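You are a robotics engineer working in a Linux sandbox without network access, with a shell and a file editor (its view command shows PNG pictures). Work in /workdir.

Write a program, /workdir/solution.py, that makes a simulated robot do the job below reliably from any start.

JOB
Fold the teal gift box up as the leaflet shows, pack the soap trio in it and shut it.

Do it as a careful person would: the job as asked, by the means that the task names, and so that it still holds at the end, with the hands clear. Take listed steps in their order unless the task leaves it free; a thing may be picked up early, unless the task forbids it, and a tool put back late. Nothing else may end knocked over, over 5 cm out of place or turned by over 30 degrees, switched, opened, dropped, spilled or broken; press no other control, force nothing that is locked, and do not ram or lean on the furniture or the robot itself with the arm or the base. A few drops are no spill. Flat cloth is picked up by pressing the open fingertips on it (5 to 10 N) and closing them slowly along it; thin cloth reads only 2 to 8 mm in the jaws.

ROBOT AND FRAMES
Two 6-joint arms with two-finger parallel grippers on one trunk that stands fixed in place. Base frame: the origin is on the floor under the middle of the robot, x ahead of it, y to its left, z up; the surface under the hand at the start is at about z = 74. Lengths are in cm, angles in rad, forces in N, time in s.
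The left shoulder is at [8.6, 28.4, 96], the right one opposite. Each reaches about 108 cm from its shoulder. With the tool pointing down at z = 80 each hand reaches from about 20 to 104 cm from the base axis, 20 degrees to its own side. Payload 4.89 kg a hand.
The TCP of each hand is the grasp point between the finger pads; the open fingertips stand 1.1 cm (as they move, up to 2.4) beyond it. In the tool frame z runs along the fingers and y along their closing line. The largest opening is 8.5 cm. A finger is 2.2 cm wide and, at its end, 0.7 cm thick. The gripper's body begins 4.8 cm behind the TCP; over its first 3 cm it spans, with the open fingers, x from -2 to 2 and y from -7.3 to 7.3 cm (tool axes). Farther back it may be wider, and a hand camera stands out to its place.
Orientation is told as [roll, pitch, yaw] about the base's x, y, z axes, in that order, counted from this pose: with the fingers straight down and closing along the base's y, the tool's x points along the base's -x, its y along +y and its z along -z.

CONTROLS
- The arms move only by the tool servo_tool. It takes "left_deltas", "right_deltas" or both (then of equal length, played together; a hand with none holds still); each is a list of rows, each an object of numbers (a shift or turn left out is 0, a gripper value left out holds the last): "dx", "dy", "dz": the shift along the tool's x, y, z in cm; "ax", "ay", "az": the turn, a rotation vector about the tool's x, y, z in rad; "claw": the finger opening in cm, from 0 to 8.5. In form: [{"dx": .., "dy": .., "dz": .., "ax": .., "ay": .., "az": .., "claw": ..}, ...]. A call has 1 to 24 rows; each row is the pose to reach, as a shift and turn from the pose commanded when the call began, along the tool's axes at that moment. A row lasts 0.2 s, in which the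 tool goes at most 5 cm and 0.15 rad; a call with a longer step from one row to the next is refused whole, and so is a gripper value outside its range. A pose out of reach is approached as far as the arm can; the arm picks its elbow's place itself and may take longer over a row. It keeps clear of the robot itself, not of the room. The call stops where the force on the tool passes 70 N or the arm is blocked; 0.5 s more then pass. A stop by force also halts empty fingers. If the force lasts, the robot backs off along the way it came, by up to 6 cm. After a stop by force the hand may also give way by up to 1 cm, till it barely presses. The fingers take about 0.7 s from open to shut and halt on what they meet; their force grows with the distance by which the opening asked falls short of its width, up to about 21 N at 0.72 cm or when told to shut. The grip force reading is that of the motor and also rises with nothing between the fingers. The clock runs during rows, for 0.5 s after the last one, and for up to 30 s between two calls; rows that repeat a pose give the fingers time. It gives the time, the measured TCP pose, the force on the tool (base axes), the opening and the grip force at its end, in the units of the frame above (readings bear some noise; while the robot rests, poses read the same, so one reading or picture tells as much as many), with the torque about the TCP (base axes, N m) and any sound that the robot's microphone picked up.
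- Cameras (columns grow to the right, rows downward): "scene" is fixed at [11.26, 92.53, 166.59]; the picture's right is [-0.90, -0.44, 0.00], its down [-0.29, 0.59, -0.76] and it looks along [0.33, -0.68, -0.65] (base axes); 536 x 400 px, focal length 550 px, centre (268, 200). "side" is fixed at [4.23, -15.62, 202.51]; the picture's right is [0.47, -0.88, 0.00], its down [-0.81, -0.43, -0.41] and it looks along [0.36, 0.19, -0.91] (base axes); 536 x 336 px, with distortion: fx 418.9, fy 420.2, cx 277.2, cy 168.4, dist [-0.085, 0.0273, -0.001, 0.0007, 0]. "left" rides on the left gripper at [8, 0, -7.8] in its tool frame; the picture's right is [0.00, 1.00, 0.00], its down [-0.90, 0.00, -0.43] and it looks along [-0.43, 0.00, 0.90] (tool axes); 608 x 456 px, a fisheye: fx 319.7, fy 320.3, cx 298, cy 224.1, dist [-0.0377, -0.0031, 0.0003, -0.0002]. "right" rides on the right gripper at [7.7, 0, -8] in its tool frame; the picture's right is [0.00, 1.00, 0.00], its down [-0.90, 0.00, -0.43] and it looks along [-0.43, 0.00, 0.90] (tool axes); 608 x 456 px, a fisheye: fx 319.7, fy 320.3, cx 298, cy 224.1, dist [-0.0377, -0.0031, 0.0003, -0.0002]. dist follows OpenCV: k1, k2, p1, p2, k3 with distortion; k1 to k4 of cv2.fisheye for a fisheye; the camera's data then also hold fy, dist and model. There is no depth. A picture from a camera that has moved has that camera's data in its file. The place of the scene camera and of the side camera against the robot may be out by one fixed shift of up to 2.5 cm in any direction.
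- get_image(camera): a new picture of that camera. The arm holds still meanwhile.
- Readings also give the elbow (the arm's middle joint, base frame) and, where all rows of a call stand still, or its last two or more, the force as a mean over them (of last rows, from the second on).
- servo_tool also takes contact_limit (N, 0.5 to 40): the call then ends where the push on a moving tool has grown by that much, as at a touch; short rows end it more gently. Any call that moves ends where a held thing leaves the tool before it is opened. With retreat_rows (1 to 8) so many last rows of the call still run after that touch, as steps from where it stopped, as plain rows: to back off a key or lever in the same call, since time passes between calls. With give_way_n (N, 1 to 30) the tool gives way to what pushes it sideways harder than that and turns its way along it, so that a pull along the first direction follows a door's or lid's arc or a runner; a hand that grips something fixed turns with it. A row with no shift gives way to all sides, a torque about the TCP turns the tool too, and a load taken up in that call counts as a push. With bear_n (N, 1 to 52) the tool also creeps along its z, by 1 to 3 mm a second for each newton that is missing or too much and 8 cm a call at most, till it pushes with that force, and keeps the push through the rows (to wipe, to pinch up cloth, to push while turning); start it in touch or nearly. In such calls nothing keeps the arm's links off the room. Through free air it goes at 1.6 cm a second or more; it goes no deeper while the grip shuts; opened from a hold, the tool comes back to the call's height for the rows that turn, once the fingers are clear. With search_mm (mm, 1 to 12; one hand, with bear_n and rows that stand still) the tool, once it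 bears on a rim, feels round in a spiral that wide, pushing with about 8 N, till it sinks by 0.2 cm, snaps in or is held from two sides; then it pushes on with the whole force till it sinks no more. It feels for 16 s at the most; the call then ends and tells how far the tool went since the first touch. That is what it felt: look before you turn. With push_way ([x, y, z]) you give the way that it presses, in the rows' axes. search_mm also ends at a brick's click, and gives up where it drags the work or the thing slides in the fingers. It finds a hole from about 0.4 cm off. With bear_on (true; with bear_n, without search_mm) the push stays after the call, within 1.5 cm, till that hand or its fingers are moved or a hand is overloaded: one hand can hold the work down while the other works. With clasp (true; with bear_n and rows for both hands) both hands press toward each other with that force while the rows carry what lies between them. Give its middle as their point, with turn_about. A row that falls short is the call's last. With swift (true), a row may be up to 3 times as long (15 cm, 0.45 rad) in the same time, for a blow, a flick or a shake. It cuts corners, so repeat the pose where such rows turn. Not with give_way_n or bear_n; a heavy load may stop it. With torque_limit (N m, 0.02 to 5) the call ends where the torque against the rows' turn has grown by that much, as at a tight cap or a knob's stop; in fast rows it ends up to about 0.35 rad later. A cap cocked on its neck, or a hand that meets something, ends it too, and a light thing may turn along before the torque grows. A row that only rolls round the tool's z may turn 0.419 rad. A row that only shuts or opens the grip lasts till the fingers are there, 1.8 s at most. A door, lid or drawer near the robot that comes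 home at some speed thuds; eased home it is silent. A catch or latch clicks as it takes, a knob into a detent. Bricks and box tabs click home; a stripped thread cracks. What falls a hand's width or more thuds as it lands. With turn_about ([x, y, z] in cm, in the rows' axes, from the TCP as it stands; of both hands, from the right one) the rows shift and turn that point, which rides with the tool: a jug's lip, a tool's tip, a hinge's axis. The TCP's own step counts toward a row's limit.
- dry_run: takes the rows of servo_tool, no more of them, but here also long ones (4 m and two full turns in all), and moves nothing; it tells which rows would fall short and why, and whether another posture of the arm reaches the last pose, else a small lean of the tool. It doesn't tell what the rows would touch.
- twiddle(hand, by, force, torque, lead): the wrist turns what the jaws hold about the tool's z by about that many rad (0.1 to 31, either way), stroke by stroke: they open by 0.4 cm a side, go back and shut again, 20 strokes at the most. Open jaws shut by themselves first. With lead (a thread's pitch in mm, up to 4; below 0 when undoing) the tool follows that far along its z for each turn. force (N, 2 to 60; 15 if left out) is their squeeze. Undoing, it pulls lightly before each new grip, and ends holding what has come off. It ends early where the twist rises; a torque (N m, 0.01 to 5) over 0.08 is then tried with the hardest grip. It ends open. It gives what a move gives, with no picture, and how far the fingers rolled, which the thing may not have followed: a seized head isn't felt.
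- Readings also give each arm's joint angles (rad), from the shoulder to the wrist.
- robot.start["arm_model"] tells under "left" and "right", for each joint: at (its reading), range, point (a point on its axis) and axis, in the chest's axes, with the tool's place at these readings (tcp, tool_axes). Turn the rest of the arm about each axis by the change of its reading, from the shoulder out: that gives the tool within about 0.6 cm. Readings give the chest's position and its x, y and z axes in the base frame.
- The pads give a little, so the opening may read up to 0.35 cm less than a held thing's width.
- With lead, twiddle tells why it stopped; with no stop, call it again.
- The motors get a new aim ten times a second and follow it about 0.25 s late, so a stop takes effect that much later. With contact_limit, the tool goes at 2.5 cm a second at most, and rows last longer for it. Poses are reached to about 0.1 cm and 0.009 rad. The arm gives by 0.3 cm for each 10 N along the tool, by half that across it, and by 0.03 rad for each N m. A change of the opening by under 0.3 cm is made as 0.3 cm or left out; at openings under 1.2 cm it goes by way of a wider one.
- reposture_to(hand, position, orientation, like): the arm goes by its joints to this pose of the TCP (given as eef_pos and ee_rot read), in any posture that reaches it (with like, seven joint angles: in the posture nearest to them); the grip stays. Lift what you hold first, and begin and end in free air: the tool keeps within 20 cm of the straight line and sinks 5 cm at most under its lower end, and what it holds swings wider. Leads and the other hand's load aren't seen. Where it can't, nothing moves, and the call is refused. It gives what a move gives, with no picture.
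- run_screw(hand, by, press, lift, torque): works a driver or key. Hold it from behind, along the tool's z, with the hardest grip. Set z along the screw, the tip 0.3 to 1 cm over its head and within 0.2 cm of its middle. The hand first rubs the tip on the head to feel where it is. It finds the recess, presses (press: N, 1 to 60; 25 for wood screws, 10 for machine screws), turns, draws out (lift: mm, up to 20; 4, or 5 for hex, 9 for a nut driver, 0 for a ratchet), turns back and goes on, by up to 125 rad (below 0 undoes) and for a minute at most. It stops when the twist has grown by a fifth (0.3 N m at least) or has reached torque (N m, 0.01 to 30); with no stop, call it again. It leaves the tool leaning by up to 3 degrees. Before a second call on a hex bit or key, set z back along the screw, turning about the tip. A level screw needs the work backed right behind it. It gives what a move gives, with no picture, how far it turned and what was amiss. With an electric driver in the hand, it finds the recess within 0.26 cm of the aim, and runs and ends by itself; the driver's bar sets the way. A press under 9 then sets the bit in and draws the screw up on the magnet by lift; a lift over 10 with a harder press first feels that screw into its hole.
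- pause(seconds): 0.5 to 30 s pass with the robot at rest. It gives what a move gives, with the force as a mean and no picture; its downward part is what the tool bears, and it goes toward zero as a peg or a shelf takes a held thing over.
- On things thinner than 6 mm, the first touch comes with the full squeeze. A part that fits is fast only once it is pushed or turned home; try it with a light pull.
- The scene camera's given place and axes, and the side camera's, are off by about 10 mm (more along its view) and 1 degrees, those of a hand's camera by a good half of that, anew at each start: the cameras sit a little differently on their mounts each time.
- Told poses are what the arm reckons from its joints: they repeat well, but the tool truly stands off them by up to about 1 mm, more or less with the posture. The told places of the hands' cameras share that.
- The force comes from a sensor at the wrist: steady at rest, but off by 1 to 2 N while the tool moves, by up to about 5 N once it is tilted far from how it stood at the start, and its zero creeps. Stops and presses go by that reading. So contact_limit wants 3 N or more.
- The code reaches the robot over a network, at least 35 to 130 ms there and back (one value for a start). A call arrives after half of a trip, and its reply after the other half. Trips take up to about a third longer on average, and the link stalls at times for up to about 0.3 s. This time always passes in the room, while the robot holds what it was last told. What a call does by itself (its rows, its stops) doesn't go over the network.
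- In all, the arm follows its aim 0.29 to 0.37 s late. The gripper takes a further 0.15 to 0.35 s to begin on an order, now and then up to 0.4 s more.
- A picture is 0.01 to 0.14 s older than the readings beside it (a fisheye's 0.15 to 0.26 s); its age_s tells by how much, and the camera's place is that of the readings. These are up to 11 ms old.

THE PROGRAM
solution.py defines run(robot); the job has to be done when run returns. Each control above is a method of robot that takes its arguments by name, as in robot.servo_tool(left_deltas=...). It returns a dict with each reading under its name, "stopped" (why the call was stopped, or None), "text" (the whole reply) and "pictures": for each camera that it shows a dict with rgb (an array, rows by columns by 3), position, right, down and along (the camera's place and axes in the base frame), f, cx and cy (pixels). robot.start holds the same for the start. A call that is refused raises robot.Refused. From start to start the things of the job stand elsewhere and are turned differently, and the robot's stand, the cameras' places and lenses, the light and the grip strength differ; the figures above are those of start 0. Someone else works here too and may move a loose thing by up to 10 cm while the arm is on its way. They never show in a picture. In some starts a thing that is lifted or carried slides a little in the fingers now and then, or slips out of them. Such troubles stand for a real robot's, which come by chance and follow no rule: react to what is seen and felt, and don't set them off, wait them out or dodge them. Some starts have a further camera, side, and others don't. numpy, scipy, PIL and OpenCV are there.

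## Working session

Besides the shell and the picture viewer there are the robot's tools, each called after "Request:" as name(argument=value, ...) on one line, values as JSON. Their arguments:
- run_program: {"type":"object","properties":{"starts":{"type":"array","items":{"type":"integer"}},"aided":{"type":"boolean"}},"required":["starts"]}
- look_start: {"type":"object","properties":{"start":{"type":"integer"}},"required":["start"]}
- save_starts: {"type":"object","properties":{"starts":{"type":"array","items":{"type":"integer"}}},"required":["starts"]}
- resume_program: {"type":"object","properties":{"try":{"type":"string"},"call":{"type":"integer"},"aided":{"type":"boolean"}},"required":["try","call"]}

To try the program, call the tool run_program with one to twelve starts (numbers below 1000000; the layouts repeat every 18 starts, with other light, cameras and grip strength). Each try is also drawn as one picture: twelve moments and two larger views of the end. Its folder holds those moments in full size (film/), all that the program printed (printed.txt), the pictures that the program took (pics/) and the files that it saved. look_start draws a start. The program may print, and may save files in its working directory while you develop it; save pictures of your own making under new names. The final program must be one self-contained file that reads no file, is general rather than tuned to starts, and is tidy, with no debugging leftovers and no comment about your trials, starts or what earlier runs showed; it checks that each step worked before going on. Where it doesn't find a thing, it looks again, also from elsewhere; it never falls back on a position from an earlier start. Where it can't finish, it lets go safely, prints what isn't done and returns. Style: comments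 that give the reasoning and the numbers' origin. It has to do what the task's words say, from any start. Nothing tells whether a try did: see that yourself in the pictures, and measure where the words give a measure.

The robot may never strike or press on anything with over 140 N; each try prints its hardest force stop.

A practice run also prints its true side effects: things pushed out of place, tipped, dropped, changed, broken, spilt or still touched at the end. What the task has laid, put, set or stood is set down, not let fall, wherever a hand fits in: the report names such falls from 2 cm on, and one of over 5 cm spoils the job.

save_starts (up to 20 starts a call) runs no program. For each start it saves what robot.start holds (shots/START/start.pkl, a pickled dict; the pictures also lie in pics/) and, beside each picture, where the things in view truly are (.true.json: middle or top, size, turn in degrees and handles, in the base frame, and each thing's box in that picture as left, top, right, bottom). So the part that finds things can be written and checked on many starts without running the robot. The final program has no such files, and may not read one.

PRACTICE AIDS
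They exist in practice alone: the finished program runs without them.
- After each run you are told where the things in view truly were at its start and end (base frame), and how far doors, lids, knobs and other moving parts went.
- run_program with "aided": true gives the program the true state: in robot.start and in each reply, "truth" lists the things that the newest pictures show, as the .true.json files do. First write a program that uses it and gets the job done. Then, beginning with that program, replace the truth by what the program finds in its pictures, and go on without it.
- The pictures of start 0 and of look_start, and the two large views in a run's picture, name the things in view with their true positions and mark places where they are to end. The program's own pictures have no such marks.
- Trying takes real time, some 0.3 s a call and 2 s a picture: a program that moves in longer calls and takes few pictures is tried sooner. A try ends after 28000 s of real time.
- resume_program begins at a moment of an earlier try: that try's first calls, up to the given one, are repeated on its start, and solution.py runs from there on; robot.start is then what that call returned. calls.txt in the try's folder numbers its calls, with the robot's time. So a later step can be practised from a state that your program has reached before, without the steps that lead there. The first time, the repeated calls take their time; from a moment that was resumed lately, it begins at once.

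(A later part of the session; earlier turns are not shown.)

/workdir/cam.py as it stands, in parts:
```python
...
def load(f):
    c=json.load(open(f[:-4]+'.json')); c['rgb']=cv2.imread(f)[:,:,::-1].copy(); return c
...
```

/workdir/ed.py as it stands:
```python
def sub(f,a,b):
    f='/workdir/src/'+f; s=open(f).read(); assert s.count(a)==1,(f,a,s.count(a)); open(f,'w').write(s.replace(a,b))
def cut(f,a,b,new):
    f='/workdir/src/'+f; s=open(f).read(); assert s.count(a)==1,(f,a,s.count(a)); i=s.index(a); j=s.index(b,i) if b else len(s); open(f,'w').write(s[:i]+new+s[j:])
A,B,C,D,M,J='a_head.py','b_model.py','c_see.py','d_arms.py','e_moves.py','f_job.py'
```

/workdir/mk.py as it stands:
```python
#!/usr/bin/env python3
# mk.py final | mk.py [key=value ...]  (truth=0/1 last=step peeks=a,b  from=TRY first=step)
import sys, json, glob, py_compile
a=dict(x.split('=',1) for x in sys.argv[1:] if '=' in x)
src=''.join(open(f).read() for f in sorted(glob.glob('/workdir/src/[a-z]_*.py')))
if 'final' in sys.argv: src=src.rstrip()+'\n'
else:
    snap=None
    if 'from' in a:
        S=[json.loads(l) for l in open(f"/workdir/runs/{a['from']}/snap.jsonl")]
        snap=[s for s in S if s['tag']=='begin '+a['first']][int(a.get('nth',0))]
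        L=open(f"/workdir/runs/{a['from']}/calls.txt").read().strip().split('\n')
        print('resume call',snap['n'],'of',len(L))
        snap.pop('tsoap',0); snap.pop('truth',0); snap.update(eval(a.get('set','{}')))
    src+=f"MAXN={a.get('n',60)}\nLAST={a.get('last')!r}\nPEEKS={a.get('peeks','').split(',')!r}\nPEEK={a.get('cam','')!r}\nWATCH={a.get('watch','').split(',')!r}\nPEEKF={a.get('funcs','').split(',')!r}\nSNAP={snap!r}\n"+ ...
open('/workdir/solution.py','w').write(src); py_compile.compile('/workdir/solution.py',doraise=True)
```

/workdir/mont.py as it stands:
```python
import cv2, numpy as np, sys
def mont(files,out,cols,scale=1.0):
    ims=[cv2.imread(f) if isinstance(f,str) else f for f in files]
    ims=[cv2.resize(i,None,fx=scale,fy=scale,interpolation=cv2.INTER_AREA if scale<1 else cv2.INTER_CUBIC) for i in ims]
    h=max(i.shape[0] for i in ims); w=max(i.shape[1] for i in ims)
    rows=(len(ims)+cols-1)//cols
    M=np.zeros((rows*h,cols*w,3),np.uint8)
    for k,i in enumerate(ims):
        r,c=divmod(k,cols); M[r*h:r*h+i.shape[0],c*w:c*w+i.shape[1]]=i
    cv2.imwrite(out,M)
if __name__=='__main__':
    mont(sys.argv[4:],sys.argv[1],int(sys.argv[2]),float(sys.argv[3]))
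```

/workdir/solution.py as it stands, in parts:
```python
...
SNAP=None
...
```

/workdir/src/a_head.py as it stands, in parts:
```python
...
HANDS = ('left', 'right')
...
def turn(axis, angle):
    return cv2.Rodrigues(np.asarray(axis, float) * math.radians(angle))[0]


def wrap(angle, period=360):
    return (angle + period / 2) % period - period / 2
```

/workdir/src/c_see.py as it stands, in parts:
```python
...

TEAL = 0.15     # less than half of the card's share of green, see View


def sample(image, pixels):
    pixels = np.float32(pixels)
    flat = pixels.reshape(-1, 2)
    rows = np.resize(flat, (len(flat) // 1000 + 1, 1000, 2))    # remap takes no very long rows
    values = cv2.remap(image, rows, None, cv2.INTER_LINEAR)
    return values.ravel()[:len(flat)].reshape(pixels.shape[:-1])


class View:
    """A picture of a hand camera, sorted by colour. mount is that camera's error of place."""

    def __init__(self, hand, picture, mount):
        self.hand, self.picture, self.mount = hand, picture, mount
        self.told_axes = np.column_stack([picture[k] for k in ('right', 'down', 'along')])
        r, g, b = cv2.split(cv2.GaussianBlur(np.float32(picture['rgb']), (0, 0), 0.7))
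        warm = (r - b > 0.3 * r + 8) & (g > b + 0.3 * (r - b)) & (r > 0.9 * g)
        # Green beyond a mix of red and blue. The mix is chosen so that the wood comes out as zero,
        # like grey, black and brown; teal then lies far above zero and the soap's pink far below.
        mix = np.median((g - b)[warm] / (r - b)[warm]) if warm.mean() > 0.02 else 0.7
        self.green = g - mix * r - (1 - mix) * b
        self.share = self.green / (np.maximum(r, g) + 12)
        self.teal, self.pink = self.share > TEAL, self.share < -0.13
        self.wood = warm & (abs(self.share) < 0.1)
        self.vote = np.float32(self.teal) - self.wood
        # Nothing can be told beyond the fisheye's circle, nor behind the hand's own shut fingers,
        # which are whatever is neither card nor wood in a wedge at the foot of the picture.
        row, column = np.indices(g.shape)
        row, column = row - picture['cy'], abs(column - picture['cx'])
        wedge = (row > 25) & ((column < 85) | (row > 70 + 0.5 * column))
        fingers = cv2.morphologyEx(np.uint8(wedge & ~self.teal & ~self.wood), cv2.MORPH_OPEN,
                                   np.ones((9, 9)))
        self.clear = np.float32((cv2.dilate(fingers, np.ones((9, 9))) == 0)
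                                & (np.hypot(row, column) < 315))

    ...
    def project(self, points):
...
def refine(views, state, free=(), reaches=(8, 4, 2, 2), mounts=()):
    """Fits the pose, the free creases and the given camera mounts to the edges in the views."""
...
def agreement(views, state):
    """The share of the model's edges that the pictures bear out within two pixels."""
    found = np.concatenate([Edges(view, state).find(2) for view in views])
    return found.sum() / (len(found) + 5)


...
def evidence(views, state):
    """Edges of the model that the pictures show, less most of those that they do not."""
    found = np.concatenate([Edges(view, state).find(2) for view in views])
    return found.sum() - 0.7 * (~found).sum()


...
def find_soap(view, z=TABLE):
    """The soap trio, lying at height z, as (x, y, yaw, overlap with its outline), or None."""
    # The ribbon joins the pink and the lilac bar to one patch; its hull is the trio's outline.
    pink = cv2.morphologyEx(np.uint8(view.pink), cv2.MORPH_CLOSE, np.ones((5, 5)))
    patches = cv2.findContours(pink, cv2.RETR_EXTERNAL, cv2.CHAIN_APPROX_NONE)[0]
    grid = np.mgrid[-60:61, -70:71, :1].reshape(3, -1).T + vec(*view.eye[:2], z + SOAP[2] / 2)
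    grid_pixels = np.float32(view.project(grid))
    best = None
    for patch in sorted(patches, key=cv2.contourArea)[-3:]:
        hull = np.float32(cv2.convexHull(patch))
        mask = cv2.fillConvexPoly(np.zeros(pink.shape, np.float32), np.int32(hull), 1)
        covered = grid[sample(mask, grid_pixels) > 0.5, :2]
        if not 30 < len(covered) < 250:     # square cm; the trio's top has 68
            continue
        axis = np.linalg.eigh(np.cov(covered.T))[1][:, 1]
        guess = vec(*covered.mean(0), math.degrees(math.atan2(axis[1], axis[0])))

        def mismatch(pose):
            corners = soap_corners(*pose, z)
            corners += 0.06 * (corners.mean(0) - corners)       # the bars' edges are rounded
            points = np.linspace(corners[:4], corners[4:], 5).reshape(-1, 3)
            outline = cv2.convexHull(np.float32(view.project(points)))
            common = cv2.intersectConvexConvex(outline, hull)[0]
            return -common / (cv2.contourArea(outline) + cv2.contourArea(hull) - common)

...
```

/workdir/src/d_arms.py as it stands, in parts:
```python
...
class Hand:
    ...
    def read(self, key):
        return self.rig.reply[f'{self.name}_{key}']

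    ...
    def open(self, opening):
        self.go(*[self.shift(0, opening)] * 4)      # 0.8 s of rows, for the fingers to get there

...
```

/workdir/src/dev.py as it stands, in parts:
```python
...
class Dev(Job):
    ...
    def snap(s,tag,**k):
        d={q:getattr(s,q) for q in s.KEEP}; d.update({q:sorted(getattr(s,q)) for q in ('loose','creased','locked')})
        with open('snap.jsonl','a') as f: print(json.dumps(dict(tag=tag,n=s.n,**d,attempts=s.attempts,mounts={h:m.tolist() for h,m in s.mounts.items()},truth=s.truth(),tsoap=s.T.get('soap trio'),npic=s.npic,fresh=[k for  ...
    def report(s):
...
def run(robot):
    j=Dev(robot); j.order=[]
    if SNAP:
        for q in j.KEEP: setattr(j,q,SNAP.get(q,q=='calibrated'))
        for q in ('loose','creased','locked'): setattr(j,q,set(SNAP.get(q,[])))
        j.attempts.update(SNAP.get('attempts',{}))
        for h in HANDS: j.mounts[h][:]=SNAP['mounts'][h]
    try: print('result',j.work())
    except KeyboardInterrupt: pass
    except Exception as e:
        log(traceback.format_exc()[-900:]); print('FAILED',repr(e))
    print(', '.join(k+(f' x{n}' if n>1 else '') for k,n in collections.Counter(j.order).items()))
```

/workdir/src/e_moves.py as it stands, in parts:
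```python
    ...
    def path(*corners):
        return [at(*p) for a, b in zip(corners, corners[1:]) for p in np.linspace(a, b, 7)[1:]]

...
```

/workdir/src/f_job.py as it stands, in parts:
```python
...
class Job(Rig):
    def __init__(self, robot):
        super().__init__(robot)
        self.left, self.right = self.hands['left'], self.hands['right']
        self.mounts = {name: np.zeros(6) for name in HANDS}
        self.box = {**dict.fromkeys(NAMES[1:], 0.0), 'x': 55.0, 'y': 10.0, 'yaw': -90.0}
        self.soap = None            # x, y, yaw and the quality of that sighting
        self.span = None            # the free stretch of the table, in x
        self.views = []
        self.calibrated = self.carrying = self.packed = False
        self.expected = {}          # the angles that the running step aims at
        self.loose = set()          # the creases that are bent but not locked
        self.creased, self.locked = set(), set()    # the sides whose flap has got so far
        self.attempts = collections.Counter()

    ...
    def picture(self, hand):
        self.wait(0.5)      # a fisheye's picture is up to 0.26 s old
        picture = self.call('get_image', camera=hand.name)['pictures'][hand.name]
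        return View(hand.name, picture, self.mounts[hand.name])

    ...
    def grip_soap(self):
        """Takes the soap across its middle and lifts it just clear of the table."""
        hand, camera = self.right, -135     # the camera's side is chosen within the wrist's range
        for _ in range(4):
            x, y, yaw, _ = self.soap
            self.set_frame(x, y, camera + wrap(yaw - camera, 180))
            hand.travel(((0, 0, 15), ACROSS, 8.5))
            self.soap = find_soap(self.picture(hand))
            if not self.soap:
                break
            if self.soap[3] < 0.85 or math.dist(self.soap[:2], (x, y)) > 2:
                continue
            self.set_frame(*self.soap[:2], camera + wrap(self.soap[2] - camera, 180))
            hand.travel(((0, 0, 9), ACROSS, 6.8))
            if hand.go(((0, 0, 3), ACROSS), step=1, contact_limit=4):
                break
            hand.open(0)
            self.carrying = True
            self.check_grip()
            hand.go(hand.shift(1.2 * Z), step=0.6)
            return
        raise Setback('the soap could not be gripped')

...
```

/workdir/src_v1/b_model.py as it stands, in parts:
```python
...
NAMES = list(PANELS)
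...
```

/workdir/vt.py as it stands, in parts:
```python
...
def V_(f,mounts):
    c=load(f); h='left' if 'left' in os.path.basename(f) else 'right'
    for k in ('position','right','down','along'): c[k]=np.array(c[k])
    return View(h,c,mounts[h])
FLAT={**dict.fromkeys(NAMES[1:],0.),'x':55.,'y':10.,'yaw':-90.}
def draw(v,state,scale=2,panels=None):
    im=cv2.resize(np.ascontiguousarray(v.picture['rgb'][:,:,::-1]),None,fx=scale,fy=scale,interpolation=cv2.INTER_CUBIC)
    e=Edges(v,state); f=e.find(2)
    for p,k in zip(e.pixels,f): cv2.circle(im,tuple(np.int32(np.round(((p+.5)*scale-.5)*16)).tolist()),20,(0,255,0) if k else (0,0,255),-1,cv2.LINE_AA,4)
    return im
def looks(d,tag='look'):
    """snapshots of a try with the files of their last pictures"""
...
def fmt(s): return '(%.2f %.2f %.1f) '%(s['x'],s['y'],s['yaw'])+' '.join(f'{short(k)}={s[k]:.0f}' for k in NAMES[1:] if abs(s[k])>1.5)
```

```bash
cd /workdir && cat > t4.py <<'E'
from vt import *
Z6={h:np.zeros(6) for h in HANDS}
rows=[]
for d in sorted(glob.glob('shots/*'),key=lambda d:int(d.split('/')[1])):
    o=d.split('/')[1]
    for h in HANDS:
        v=V_(f'{d}/pics/000_{h}.png',Z6)
        T={t['name']:t for t in json.load(open(f'{d}/pics/000_{h}.true.json'))['things']}
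        o+=f' | {h[0]} wood {v.wood.mean():.2f} p1 {np.percentile(v.share[v.wood],1):.3f}' if v.wood.any() else ' | no wood'
        if 'soap trio' in T:
            s=T['soap trio']; R=turn(Z,s['yaw']); 
            vals=[]
            for a in (-4.2,4.2):
                P=np.array([(a+da,b,1.4) for da in (-1,0,1) for b in (-1.6,-1.2,1.2,1.6)])@R.T+s['centre']
                px=v.project(P)
                if (px>5).all() and (px[:,0]<600).all() and (px[:,1]<250).all(): vals.append(np.median(sample(v.share,px)))
            o+=' soap '+' '.join('%.2f'%x for x in vals)
        if v.teal.sum()>2000: o+=' teal %.2f'%np.median(v.share[v.teal])
    print(o)
E
python3 t4.py
```

```text
0 | l wood 0.39 p1 -0.011 soap  teal 0.32 | r wood 0.43 p1 -0.018 soap -0.11 -0.11 teal 0.35
1 | l wood 0.44 p1 -0.012 soap  teal 0.31 | r wood 0.42 p1 -0.023 soap -0.14 -0.14 teal 0.30
2 | l wood 0.45 p1 -0.024 soap  teal 0.32 | r wood 0.48 p1 -0.021 soap  teal 0.30
3 | l wood 0.28 p1 -0.020 soap  teal 0.28 | r wood 0.45 p1 -0.014 soap  teal 0.32
4 | l wood 0.52 p1 -0.016 soap  teal 0.29 | r wood 0.46 p1 -0.023 soap -0.17 -0.17 teal 0.29
5 | l wood 0.41 p1 -0.012 soap  teal 0.31 | r wood 0.46 p1 -0.017 soap  teal 0.30
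6 | l wood 0.44 p1 -0.013 soap  teal 0.30 | r wood 0.30 p1 -0.025 soap  teal 0.29
7 | l wood 0.40 p1 -0.021 soap -0.13 teal 0.27 | r wood 0.45 p1 -0.018 soap  teal 0.30
8 | l wood 0.41 p1 -0.015 soap -0.12 teal 0.30 | r wood 0.44 p1 -0.014 soap -0.13 -0.14 teal 0.31
9 | l wood 0.44 p1 -0.019 soap  teal 0.34 | r wood 0.41 p1 -0.030 soap -0.14 -0.12 teal 0.34
10 | l wood 0.43 p1 -0.020 soap -0.14 teal 0.29 | r wood 0.43 p1 -0.016 soap  teal 0.29
11 | l wood 0.43 p1 -0.020 soap -0.15 teal 0.31 | r wood 0.42 p1 -0.021 soap  teal 0.30
12 | l wood 0.46 p1 -0.018 soap -0.08 teal 0.29 | r wood 0.44 p1 -0.020 soap -0.15 -0.15 teal 0.28
13 | l wood 0.49 p1 -0.015 soap  teal 0.31 | r wood 0.46 p1 -0.020 soap -0.14 -0.15 teal 0.30
14 | l wood 0.46 p1 -0.016 soap -0.14 -0.14 teal 0.31 | r wood 0.41 p1 -0.025 soap -0.14 -0.14 teal 0.31
15 | l wood 0.41 p1 -0.017 soap  teal 0.30 | r wood 0.50 p1 -0.020 soap -0.14 -0.14 teal 0.31
16 | l wood 0.45 p1 -0.014 soap  teal 0.30 | r wood 0.45 p1 -0.027 soap -0.14 -0.15 teal 0.30
17 | l wood 0.44 p1 -0.016 soap  teal 0.29 | r wood 0.49 p1 -0.025 soap -0.14 -0.15 teal 0.29
200 | l wood 0.48 p1 -0.017 soap  teal 0.28 | r wood 0.81 p1 -0.061 soap -0.13 teal 0.22
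201 | l wood 0.42 p1 -0.021 soap  teal 0.29 | r wood 0.44 p1 -0.034 soap -0.14 -0.15 teal 0.29
202 | l wood 0.59 p1 -0.016 soap  teal 0.29 | r wood 0.48 p1 -0.020 soap -0.14 teal 0.32
203 | l wood 0.50 p1 -0.018 soap  teal 0.28 | r wood 0.44 p1 -0.018 soap  teal 0.30
204 | l wood 0.33 p1 -0.016 soap  teal 0.31 | r wood 0.28 p1 -0.026 soap  teal 0.30
205 | l wood 0.40 p1 -0.017 soap  teal 0.29 | r wood 0.44 p1 -0.025 soap  teal 0.28
206 | l wood 0.35 p1 -0.018 soap -0.14 teal 0.33 | r wood 0.41 p1 -0.026 soap -0.13 teal 0.32
207 | l wood 0.37 p1 -0.017 soap  teal 0.32 | r wood 0.45 p1 -0.019 soap -0.13 -0.13 teal 0.32
208 | l wood 0.36 p1 -0.018 soap  teal 0.30 | r wood 0.44 p1 -0.016 soap  teal 0.31
209 | l wood 0.39 p1 -0.017 soap -0.14 teal 0.31 | r wood 0.41 p1 -0.022 soap  teal 0.32
210 | l wood 0.47 p1 -0.021 soap  teal 0.32 | r wood 0.43 p1 -0.021 soap -0.14 -0.14 teal 0.32
211 | l wood 0.46 p1 -0.020 soap -0.14 teal 0.33 | r wood 0.48 p1 -0.024 soap -0.14 teal 0.32
212 | l wood 0.41 p1 -0.027 soap -0.16 -0.18 teal 0.26 | r wood 0.47 p1 -0.030 soap -0.14 -0.16 teal 0.27
213 | l wood 0.42 p1 -0.021 soap  teal 0.27 | r wood 0.57 p1 -0.032 soap -0.14 -0.15 teal 0.27
214 | l wood 0.48 p1 -0.020 soap  teal 0.29 | r wood 0.51 p1 -0.033 soap -0.14 -0.16 teal 0.29
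215 | l wood 0.45 p1 -0.017 soap -0.13 teal 0.32 | r wood 0.49 p1 -0.021 soap -0.14 -0.14 teal 0.31
216 | l wood 0.43 p1 -0.015 soap  teal 0.30 | r wood 0.45 p1 -0.019 soap -0.12 teal 0.30
217 | l wood 0.48 p1 -0.013 soap  teal 0.30 | r wood 0.43 p1 -0.029 soap -0.14 -0.14 teal 0.31
218 | l wood 0.46 p1 -0.019 soap -0.14 teal 0.31 | r wood 0.50 p1 -0.025 soap -0.14 teal 0.32
219 | l wood 0.32 p1 -0.028 soap -0.15 teal 0.28 | r wood 0.47 p1 -0.013 soap  teal 0.30
```

```bash
cd /workdir && cat > t3.py <<'E'
from vt import *
import sys
Z6={h:np.zeros(6) for h in HANDS}
out=[]
for f in sys.argv[1:]:
    v=V_(f,Z6); im=v.picture['rgb'][:,:,::-1].copy()
    sh=np.uint8(np.clip(128-v.share*600,0,255)); 
    m=im*0; m[v.wood]=(0,120,200); m[v.teal]=(200,200,0); m[v.share<-0.07]=(255,0,255); m[v.clear<.5]//=2
    out+=[im,cv2.applyColorMap(sh,cv2.COLORMAP_JET),m]
mont(out,'v/a.png',3,0.7)
E
python3 t3.py shots/200/pics/000_right.png shots/213/pics/000_right.png shots/202/pics/000_left.png
```

```text
(no output)
```

View /workdir/v/a.png

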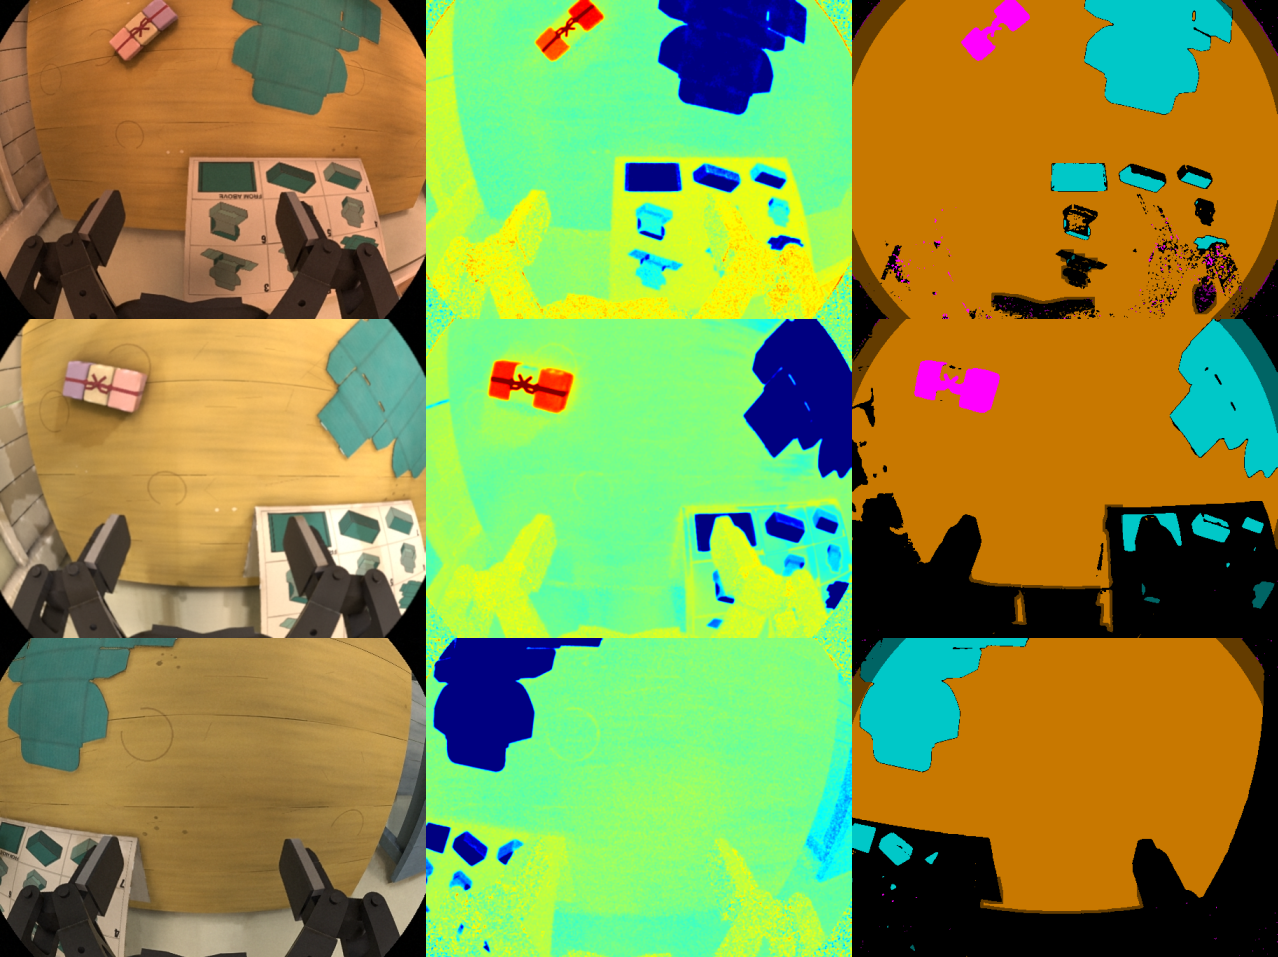

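```bash
cd /workdir && cat > t4.py <<'E'
from vt import *
Z6={h:np.zeros(6) for h in HANDS}
A=[]
for d in sorted(glob.glob('shots/*'),key=lambda d:int(d.split('/')[1])):
    o=d.split('/')[1]
    for h in HANDS:
        v=V_(f'{d}/pics/000_{h}.png',Z6); im=np.float32(v.picture['rgb']); cx,cy=int(v.picture['cx']),int(v.picture['cy'])
        f=lambda c:(c[0]/c[1],c[2]/c[1],c[1])
        g=f(np.mean([im[cy+150:cy+175,cx+s*178-10:cx+s*178+10].reshape(-1,3).mean(0) for s in (-1,1)],0))
        w=f(np.median(im[60:180,150:450][v.wood[60:180,150:450]],0)); t=f(np.median(im[:200][v.teal[:200]],0)) if v.teal[:200].sum()>500 else (np.nan,)*3
        A.append([*g,*w,*t,w[0]/g[0],w[1]/g[1],t[0]/g[0],t[1]/g[1],t[0]/w[0],t[1]/w[1]])
        if int(o) in (0,200,213,212,4): print(o,h,np.array(A[-1]))
A=np.array(A); print(np.nanpercentile(A,[0,5,50,95,100],axis=0))
im=cv2.imread('shots/200/pics/000_right.png'); v=V_('shots/200/pics/000_right.png',Z6); cx,cy=int(v.picture['cx']),int(v.picture['cy'])
for s in (-1,1): cv2.rectangle(im,(cx+s*178-10,cy+150),(cx+s*178+10,cy+175),(0,255,0))
im2=cv2.imread('runs/062_start0/pics/030_right.png')
mont([im,im2],'v/a.png',2,1)
E
python3 t4.py
```

```text
0 left [  1.07   0.84  49.6    1.2    0.53 162.     0.54   0.92 145.     1.12   0.63   0.5    1.09   0.45   1.74]
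0 right [  1.02   0.93  44.25   1.16   0.54 140.     0.51   0.96 137.     1.14   0.58   0.5    1.04   0.44   1.8 ]
4 left [  1.08   0.94  40.31   1.23   0.54 132.     0.55   0.95 110.     1.14   0.58   0.51   1.01   0.44   1.76]
4 right [ 1.11  0.89 28.55  1.27  0.5  96.    0.54  0.92 89.    1.14  0.56  0.49  1.04  0.42  1.84]
200 left [  1.13   0.88  26.35   1.29   0.5  105.     0.55   0.9   92.     1.14   0.57   0.49   1.03   0.43   1.79]
200 right [  1.49   0.73  35.12   1.6    0.44 117.     0.71   0.8  108.     1.07   0.6    0.48   1.09   0.45   1.83]
212 left [  1.17   0.89  39.68   1.31   0.51 124.     0.58   0.91 103.     1.12   0.57   0.5    1.03   0.45   1.8 ]
212 right [  1.18   0.84  34.35   1.34   0.48 108.     0.58   0.88 109.     1.14   0.58   0.49   1.05   0.43   1.83]
213 left [  1.16   0.89  54.05   1.31   0.52 163.     0.59   0.9  139.     1.13   0.58   0.51   1.01   0.45   1.72]
213 right [  1.16   0.86  57.97   1.28   0.52 182.     0.59   0.91 169.     1.1    0.6    0.51   1.05   0.46   1.75]
[[  0.98   0.73  23.6    1.16   0.44  90.     0.49   0.8   76.     1.07   0.53   0.47   0.94   0.41   1.71]
 [  1.03   0.81  28.     1.18   0.48 107.25   0.52   0.87  94.8    1.11   0.56   0.49   0.99   0.43   1.73]
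 [  1.09   0.89  39.37   1.24   0.51 133.     0.55   0.91 118.     1.14   0.58   0.5    1.03   0.44   1.79]
 [  1.16   0.96  53.67   1.31   0.54 164.     0.58   0.95 145.8    1.17   0.62   0.51   1.09   0.45   1.84]
 [  1.49   0.98  67.77   1.6    0.55 193.     0.71   0.99 169.     1.21   0.63   0.52   1.13   0.46   1.89]]
```

View /workdir/v/a.png

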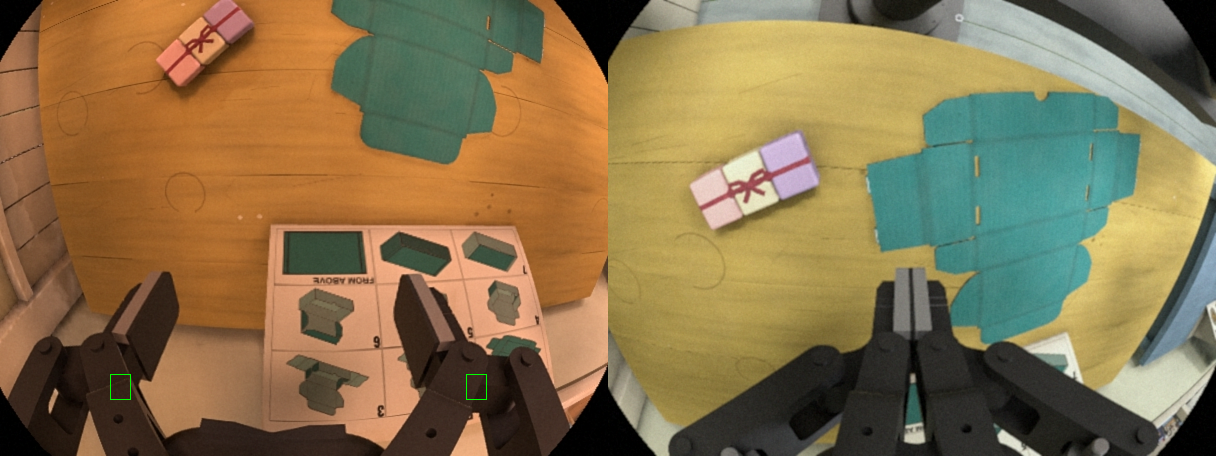

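```bash
cd /workdir && cat > t4.py <<'E'
from vt import *
Z6={h:np.zeros(6) for h in HANDS}
def cast(p,q):
    foot=np.float32(p['rgb'][round(p['cy'])+140:,round(p['cx'])-200:round(p['cx'])+200]).reshape(-1,3)
    g=np.median(foot[foot.sum(1)<np.percentile(foot.sum(1),q)],0) if 0 else foot[foot.sum(1)<np.percentile(foot.sum(1),q)].mean(0)
    return g/g[1]
A=[]
for d in sorted(glob.glob('shots/*'),key=lambda d:int(d.split('/')[1])):
    for h in HANDS:
        v=V_(f'{d}/pics/000_{h}.png',Z6); im=np.float32(v.picture['rgb'])
        w=np.median(im[60:180,150:450][v.wood[60:180,150:450]],0); w/=w[1]
        A.append(np.concatenate([(w/cast(v.picture,q))[::2] for q in (20,30,40,50)]+[cast(v.picture,40)[::2]]))
print(np.percentile(A,[0,5,50,95,100],axis=0))
for r in ('062_start1','062_start15'):
  for h in HANDS:
    B=[]
    for f in sorted(glob.glob(f'runs/{r}/pics/*_{h}.png')):
        v=V_(f,Z6); im=np.float32(v.picture['rgb']); w=np.median(im[v.wood],0); B.append([w[0]/w[1],w[2]/w[1],w[1],*cast(v.picture,40)[::2]])
    print(r,h,np.array(B[0]),np.percentile(B,[0,100],axis=0).ravel())
E
python3 t4.py
```

```text
[[1.05 0.55 1.06 0.54 1.07 0.54 1.07 0.54 0.92 0.73]
 [1.1  0.57 1.11 0.56 1.11 0.56 1.11 0.56 0.98 0.78]
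 [1.13 0.6  1.14 0.59 1.15 0.59 1.16 0.6  1.08 0.86]
 [1.17 0.62 1.18 0.62 1.27 0.64 1.25 0.72 1.14 0.96]
 [1.21 0.63 1.2  0.62 1.33 0.66 1.43 0.74 1.49 0.98]]
062_start1 left [  1.2    0.53 161.     1.08   0.85] [  1.2    0.52 140.     1.08   0.55   1.22   0.54 179.     1.22   0.91]
062_start1 right [  1.22   0.52 136.     1.09   0.89] [  1.22   0.51 124.     1.09   0.61   1.23   0.54 159.     1.25   0.9 ]
062_start15 left [  1.26   0.5  108.     1.     0.86] [  1.24   0.49 107.     1.     0.48   1.26   0.51 130.     1.29   0.88]
062_start15 right [  1.24   0.5  113.     1.07   0.78] [  1.23   0.49  93.     0.97   0.56   1.27   0.52 131.     1.24   0.88]
```

```bash
cd /workdir && cp -r src src_v2 && python3 - <<'E'
from ed import *
sub(C,'''TEAL = 0.15     # less than half of the card's share of green, see View
''','''TEAL, PINK = 0.16, -0.075       # half the share of green that card and soap show, see View
''')
cut(C,'class View:','        # Green beyond','''def colour_cast(picture):
    """How light and camera tint grey. The dark quarter at a picture's foot is the grey gripper."""
    row, column = round(picture['cy']), round(picture['cx'])
    foot = np.float32(picture['rgb'][row + 140:, column - 200:column + 200]).reshape(-1, 3)
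    grey = foot[foot.sum(1) <= np.percentile(foot.sum(1), 25)].mean(0)
    return grey / grey[1]


class View:
    """A picture of a hand camera, sorted by colour. mount is that camera's error of place."""

    def __init__(self, picture, cast, mount):
        self.picture, self.mount = picture, mount
        self.told_axes = np.column_stack([picture[k] for k in ('right', 'down', 'along')])
        r, g, b = cv2.split(cv2.GaussianBlur(np.float32(picture['rgb'] / cast), (0, 0), 0.7))
        warm = (r - b > 0.25 * r + 8) & (g > b + 0.3 * (r - b)) & (r > 0.9 * g)
''')
sub(C,"else 0.7\n","else 0.75\n")
sub(C,"self.share < -0.13","self.share < PINK")
sub(J,"        return View(hand.name, picture, self.mounts[hand.name])","        return View(picture, self.casts[hand.name], self.mounts[hand.name])")
sub(J,"        self.mounts = {name: np.zeros(6) for name in HANDS}\n","        self.mounts = {name: np.zeros(6) for name in HANDS}\n        self.casts = {name: colour_cast(robot.start['pictures'][name]) for name in HANDS}\n")
sub('dev.py',"    j=Dev(robot); j.order=[]\n","    if SNAP:\n        robot.start['pictures']={h:np.array(SNAP['casts'][h]) for h in HANDS}; globals()['colour_cast']=lambda p:p\n    j=Dev(robot); j.order=[]\n")
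sub('dev.py',"attempts=s.attempts,","attempts=s.attempts,casts={h:m.tolist() for h,m in s.casts.items()},")
s=open('vt.py').read()
s=s.replace("    return View(h,c,mounts[h])","    return View(c,cast_of(os.path.dirname(f),h),mounts[h])\ndef cast_of(d,h):\n    f=f'{d}/000_{h}.png'\n    if not os.path.exists(f) or not os.path.exists(f[:-3]+'json'):\n        n=d.split('start')[-1].split('/')[0]; f=f'/workdir/shots/{n}/pics/000_{h}.png'\n    return colour_cast(load(f))")
open('vt.py','w').write(s)
s=open('mk.py').read()
s=s.replace("        snap.pop('tsoap',0)","        if 'casts' not in snap:\n            import vt; snap['casts']={h:vt.cast_of(f\"/workdir/runs/{a['from']}/pics\",h).tolist() for h in vt.HANDS}\n        snap.pop('tsoap',0)")
open('mk.py','w').write(s)
E
cat > t5.py <<'E'
# soap estimates against truth
from vt import *
import vt,sys
R=collections.defaultdict(list)
for d in sorted(glob.glob('runs/062_*')):
    S=[json.loads(l) for l in open(d+'/snap.jsonl')]
    fs=sorted((f for f in glob.glob(d+'/pics/*.png') if not os.path.basename(f).startswith('000')),key=lambda f:int(os.path.basename(f).split('_')[0]))
    step=''
    for s in S:
        m={h:np.array(x) for h,x in s['mounts'].items()}; t=s['tsoap']
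        if s['tag'].startswith('begin'): step=s['tag'][6:]
        if s['tag'] in('begin set soap aside','begin pack soap') and t: L=[('close',fs[s['npic']])]
        elif s['tag']=='look' and step=='pack soap': L=[('inbox',f) for f in fs[s['npic']-2:s['npic']]]+[('inboxclose',fs[s['npic']-3])]
        elif s['tag']=='look' and step in('calibrate','open lid'): L=[('home',fs[s['npic']-1])]
        else: continue
        for k,f in L:
            v=V_(f,m)
            for th in eval(sys.argv[1]):
                v.pink=v.share<th; r=find_soap(v)
                R[k,th].append([r[0]-t['centre'][0],r[1]-t['centre'][1],wrap(r[2]-t['yaw'],180),r[3]] if r else [9,9,99,0])
for k in sorted(R):
    a=np.array(R[k]); print(k,len(a),'mean',a.mean(0),'maxabs',abs(a[:,:3]).max(0),'min ov %.2f'%a[:,3].min())
E
python3 t5.py "(-0.05,-0.075,-0.1,-0.13)"; python3 t3.py shots/200/pics/000_right.png shots/213/pics/000_right.png shots/0/pics/000_right.png
```

```text
('close', -0.13) 20 mean [-0.1  -0.17  1.34  0.93] maxabs [ 0.58  0.57 14.06] min ov 0.61
('close', -0.1) 20 mean [-0.21 -0.22  0.46  0.92] maxabs [0.62 0.75 2.56] min ov 0.90
('close', -0.075) 20 mean [-0.25 -0.26  0.48  0.89] maxabs [0.66 0.82 3.22] min ov 0.88
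('close', -0.05) 20 mean [-0.27 -0.29  0.46  0.87] maxabs [0.72 0.9  3.83] min ov 0.85
('home', -0.13) 14 mean [-0.1   0.06 -1.2   0.94] maxabs [0.32 0.34 7.66] min ov 0.78
('home', -0.1) 14 mean [-0.2   0.03  0.38  0.95] maxabs [0.37 0.16 0.92] min ov 0.94
('home', -0.075) 14 mean [-0.27  0.05  1.13  0.92] maxabs [0.45 0.17 1.71] min ov 0.91
('home', -0.05) 14 mean [-0.34  0.07  2.06  0.89] maxabs [0.55 0.18 2.62] min ov 0.88
('inbox', -0.13) 14 mean [0.07 0.12 0.02 0.88] maxabs [ 0.79  1.48 11.77] min ov 0.61
('inbox', -0.1) 14 mean [0.02 0.05 0.04 0.95] maxabs [0.14 1.36 1.52] min ov 0.93
('inbox', -0.075) 14 mean [0.04 0.05 0.07 0.94] maxabs [0.17 1.34 2.04] min ov 0.92
('inbox', -0.05) 14 mean [0.04 0.06 0.12 0.93] maxabs [0.13 1.33 2.16] min ov 0.92
('inboxclose', -0.13) 7 mean [-0.25  0.06  0.92  0.89] maxabs [0.48 0.39 2.43] min ov 0.68
('inboxclose', -0.1) 7 mean [-0.24 -0.08  0.86  0.9 ] maxabs [0.4  0.23 1.82] min ov 0.87
('inboxclose', -0.075) 7 mean [-0.23 -0.13  0.76  0.89] maxabs [0.41 0.29 1.48] min ov 0.87
('inboxclose', -0.05) 7 mean [-0.22 -0.15  0.91  0.88] maxabs [0.36 0.35 1.3 ] min ov 0.86
```

View /workdir/v/a.png

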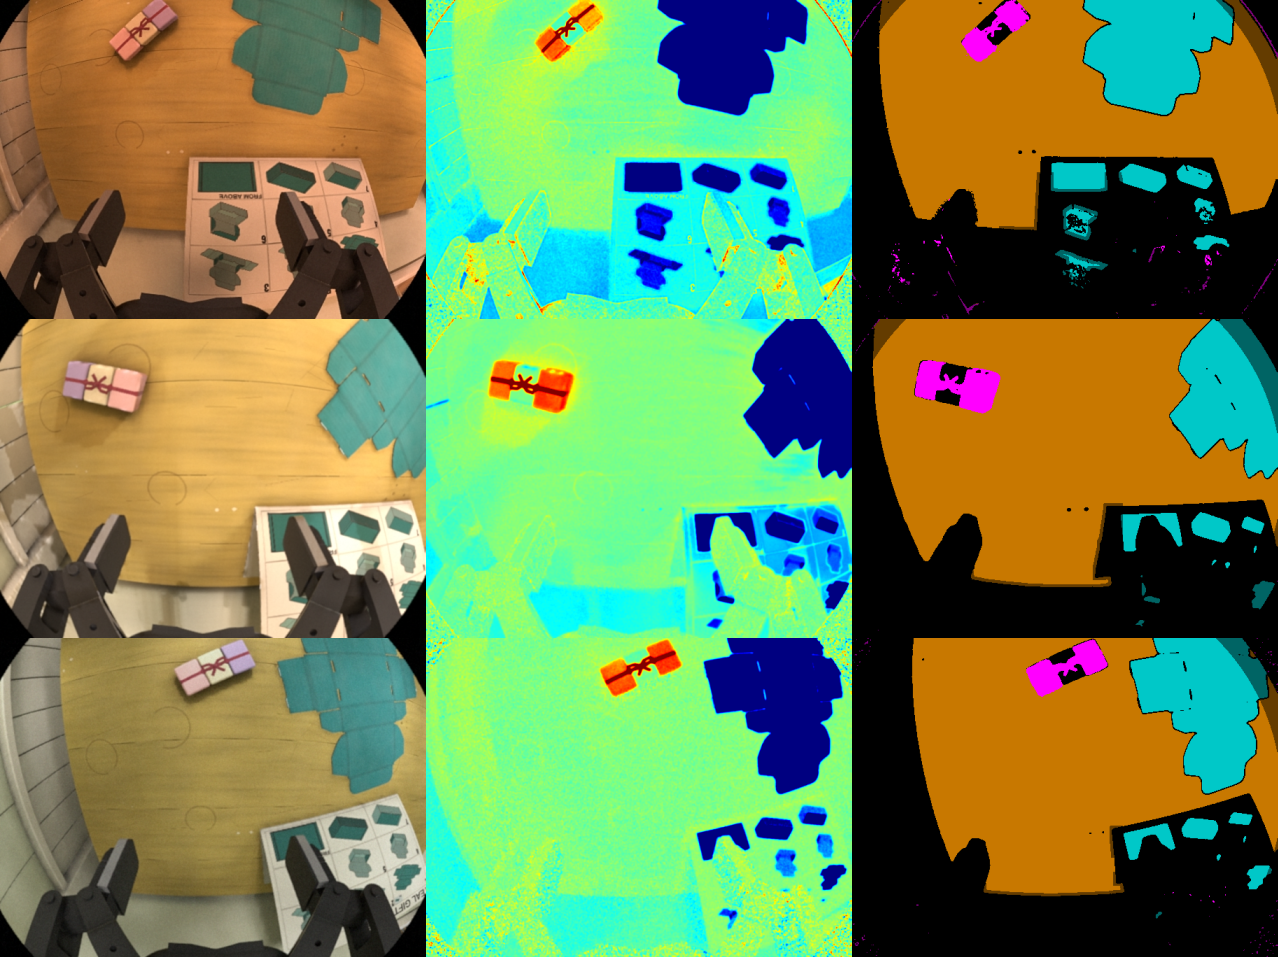

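```bash
cd /workdir && python3 - <<'E'
from ed import *
sub(C,"TEAL, PINK = 0.16, -0.075       # half the share of green that card and soap show, see View","TEAL = 0.16     # half of the card's share of green, see View")
sub(C,"        self.teal, self.pink = self.share > TEAL, self.share < PINK\n","        self.teal = self.share > TEAL\n")
cut(C,"    # The ribbon joins","    grid = np.mgrid[-60","""    # The ribbon joins the pink and the lilac bar to one patch; its hull is the trio's outline.
    # Their share of green is about -0.15, and they tint the wood beside them by up to -0.07.
    patches = []
    for level in (-0.11, -0.08):
        pink = cv2.morphologyEx(np.uint8(view.share < level), cv2.MORPH_CLOSE, np.ones((5, 5)))
        contours = cv2.findContours(pink, cv2.RETR_EXTERNAL, cv2.CHAIN_APPROX_NONE)[0]
        patches += sorted(contours, key=cv2.contourArea)[-3:]
""")
sub(C,"    for patch in sorted(patches, key=cv2.contourArea)[-3:]:","    for patch in patches:")
sub(C,"corners += 0.06 *","corners += 0.04 *")
sub(J,"self.soap[3] < 0.85 or","self.soap[3] < 0.8 or")
E
sed -i 's/v.pink=v.share<th; //' t5.py; python3 t5.py "(0,)"; cat t.py
```

```text
('close', 0) 20 mean [-0.13 -0.13  0.42  0.96] maxabs [0.52 0.52 1.91] min ov 0.95
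('home', 0) 14 mean [-0.06  0.01 -0.27  0.97] maxabs [0.25 0.15 1.31] min ov 0.96
('inbox', 0) 14 mean [ 0.02  0.06 -0.02  0.95] maxabs [0.2  1.52 1.09] min ov 0.94
('inboxclose', 0) 7 mean [-0.24  0.06  0.45  0.94] maxabs [0.42 0.2  1.01] min ov 0.91
from vt import *
import sys
from multiprocessing import Pool
def one(a):
    r,s=a
    vs=[V_(f,s['mounts']) for f in s['files']]; ex=s['expected']; b=dict(s['before']); t=s['truth']
    loose=set(s['loose'])|set(ex)
    st=estimate(vs,b,ex,loose)
    err={k:st[k]-t[k] for k in s['fresh'] if k in loose}
    n=sum(len(Edges(v,st).pixels) for v in vs)
    return r,s['step'],np.array([st[k]-t[k] for k in POSE]),agreement(vs,st),n,err,st
if __name__=='__main__':
    jobs=[(r,s) for r in sys.argv[1:] for s in looks('runs/'+r) if s['step'] not in ('slide box','set soap aside','calibrate')]
    jobs=[j for i,j in enumerate(jobs) if sum(q[0]==j[0] and q[1]['step']==j[1]['step'] for q in jobs[:i])<2]
    with Pool(2) as p: R=p.map(one,jobs)
    for r,step,e,ag,n,err,st in R: print(r[4:],step[:14].ljust(14),e,'%.2f'%ag,n,' '.join(f'{short(k)}{v:+.0f}' for k,v in err.items() if abs(v)>3.5),'|',' '.join(f'{k[0]}={st[k]:.0f}' for k in ('front','back','lid','tuck')))
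    print('rms',np.sqrt(np.mean([r[2]**2 for r in R],0)),'agree',np.mean([r[3] for r in R]))
```

```bash
cd /workdir && time python3 t.py 062_start15 062_start8 2>&1 | cut -c1-170
```

```text
start15 front wall     [0.01 0.01 0.15] 0.96 501  | f=90 b=0 l=0 t=0
start15 raise tuck fla [0.   0.01 0.07] 0.97 493  | f=90 b=0 l=0 t=65
start15 back wall      [0.06 0.04 0.02] 0.92 578  | f=90 b=88 l=1 t=1
start15 right ears     [-0.03  0.06  0.13] 0.92 552  | f=85 b=81 l=1 t=0
start15 left ears      [-0.    0.02  0.04] 0.89 566  | f=85 b=80 l=1 t=-0
start15 square walls   [0.04 0.02 0.09] 0.91 606  | f=91 b=90 l=1 t=0
start15 right side wal [ 0.06 -0.    0.16] 0.81 578 Rfe-27 Rbe-29 Ro-24 Rt-44 Ri-46 | f=90 b=90 l=1 t=1
start15 right side wal [0.   0.04 0.12] 0.88 544  | f=90 b=88 l=-2 t=-1
start15 left side wall [ 0.04  0.03 -0.25] 0.74 471 Lfe-35 Lbe-34 Lo-41 Lt-37 Li-34 | f=90 b=89 l=-1 t=-1
start15 left side wall [0.05 0.02 0.2 ] 0.86 418 Lt-49 Li-5 | f=90 b=90 l=-2 t=-3
start15 open lid       [ 0.05  0.01 -0.05] 0.93 378  | f=90 b=90 l=-21 t=-4
start15 pack soap      [ 0.04  0.05 -0.08] 0.91 382  | f=90 b=90 l=-21 t=-4
start15 tuck flap      [0.02 0.02 0.03] 0.89 425  | f=90 b=90 l=-6 t=67
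start15 right wing     [ 0.02  0.04 -0.07] 0.92 379  | f=90 b=90 l=-11 t=68
start15 left wing      [0.05 0.05 0.16] 0.92 399  | f=90 b=90 l=-11 t=68
start15 shut lid       [-0.04  0.03 -0.01] 0.92 337 lid-7 | f=90 b=90 l=84 t=89
start8 front wall     [-0.01 -0.01  0.04] 0.97 451  | f=88 b=0 l=0 t=0
start8 raise tuck fla [-0.04 -0.03 -0.12] 0.98 439  | f=88 b=0 l=0 t=63
start8 back wall      [-0.03  0.03 -0.2 ] 0.95 499  | f=87 b=90 l=1 t=0
start8 right ears     [-0.02  0.03 -0.14] 0.93 540  | f=83 b=83 l=1 t=-1
start8 left ears      [-0.05  0.    0.1 ] 0.91 567  | f=84 b=82 l=1 t=-1
start8 square walls   [-0.02  0.   -0.22] 0.92 561  | f=89 b=92 l=1 t=-0
start8 right side wal [-0.02 -0.01  0.12] 0.93 480  | f=89 b=92 l=1 t=-0
start8 left side wall [ 0.01 -0.02 -0.1 ] 0.90 406 Lt-4 | f=90 b=91 l=1 t=-0
start8 open lid       [0.06 0.01 0.07] 0.94 380  | f=90 b=90 l=-21 t=-5
start8 pack soap      [0.07 0.04 0.06] 0.93 381  | f=90 b=90 l=-21 t=-5
start8 tuck flap      [ 0.02 -0.02  0.06] 0.93 436  | f=90 b=90 l=-5 t=68
rms [0.04 0.03 0.12] agree 0.9124729721374156
real	0m15.483s
user	0m29.053s
sys	0m0.338s
```

```bash
cd /workdir && cat > t6.py <<'E'
from vt import *
s=[s for s in looks('runs/062_start15') if s['step']=='right side wall'][0]
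vs=[V_(f,s['mounts']) for f in s['files']]; ex=s['expected']; b=dict(s['before']); t=s['truth']
free=[n for n in NAMES if n in set(s['loose'])|set(ex)]
print(fmt(b)); print(fmt(t)); o=[]
for g in ({**b,**ex},b):
    print('guess',evidence(vs,g),agreement(vs,g))
    f=refine(vs,g,free); print(fmt(f),evidence(vs,f),agreement(vs,f))
    o+=[draw(v,f,2)[100:700,200:1000] for v in vs]
print('truth',evidence(vs,t),agreement(vs,t))
mont(o,'v/a.png',2,0.8)
E
python3 t6.py
```

```text
(44.72 -0.64 -92.8) front=91 back=90 Lfe=90 Lbe=91 Rfe=90 Rbe=90 Ro=50 Rt=50 Ri=60
(44.77 -0.70 -92.8) front=90 back=90 tuck=2 Lfe=88 Lbe=89 Rfe=90 Rbe=90 Ro=90 Rt=91 Ri=88
guess 296.1 0.7951002227171492
(44.74 -0.68 -92.8) front=81 back=89 Lfe=89 Lbe=91 Rfe=86 Rbe=90 Ro=89 Rt=94 Ri=87 367.1 0.8678038379530917
guess 373.8 0.759170653907496
(44.83 -0.70 -92.6) front=90 back=90 Lfe=90 Lbe=91 Rfe=64 Rbe=63 Ro=56 Rt=49 Ri=52 384.7 0.8017391304347826
truth 455.8 0.921455938697318
```

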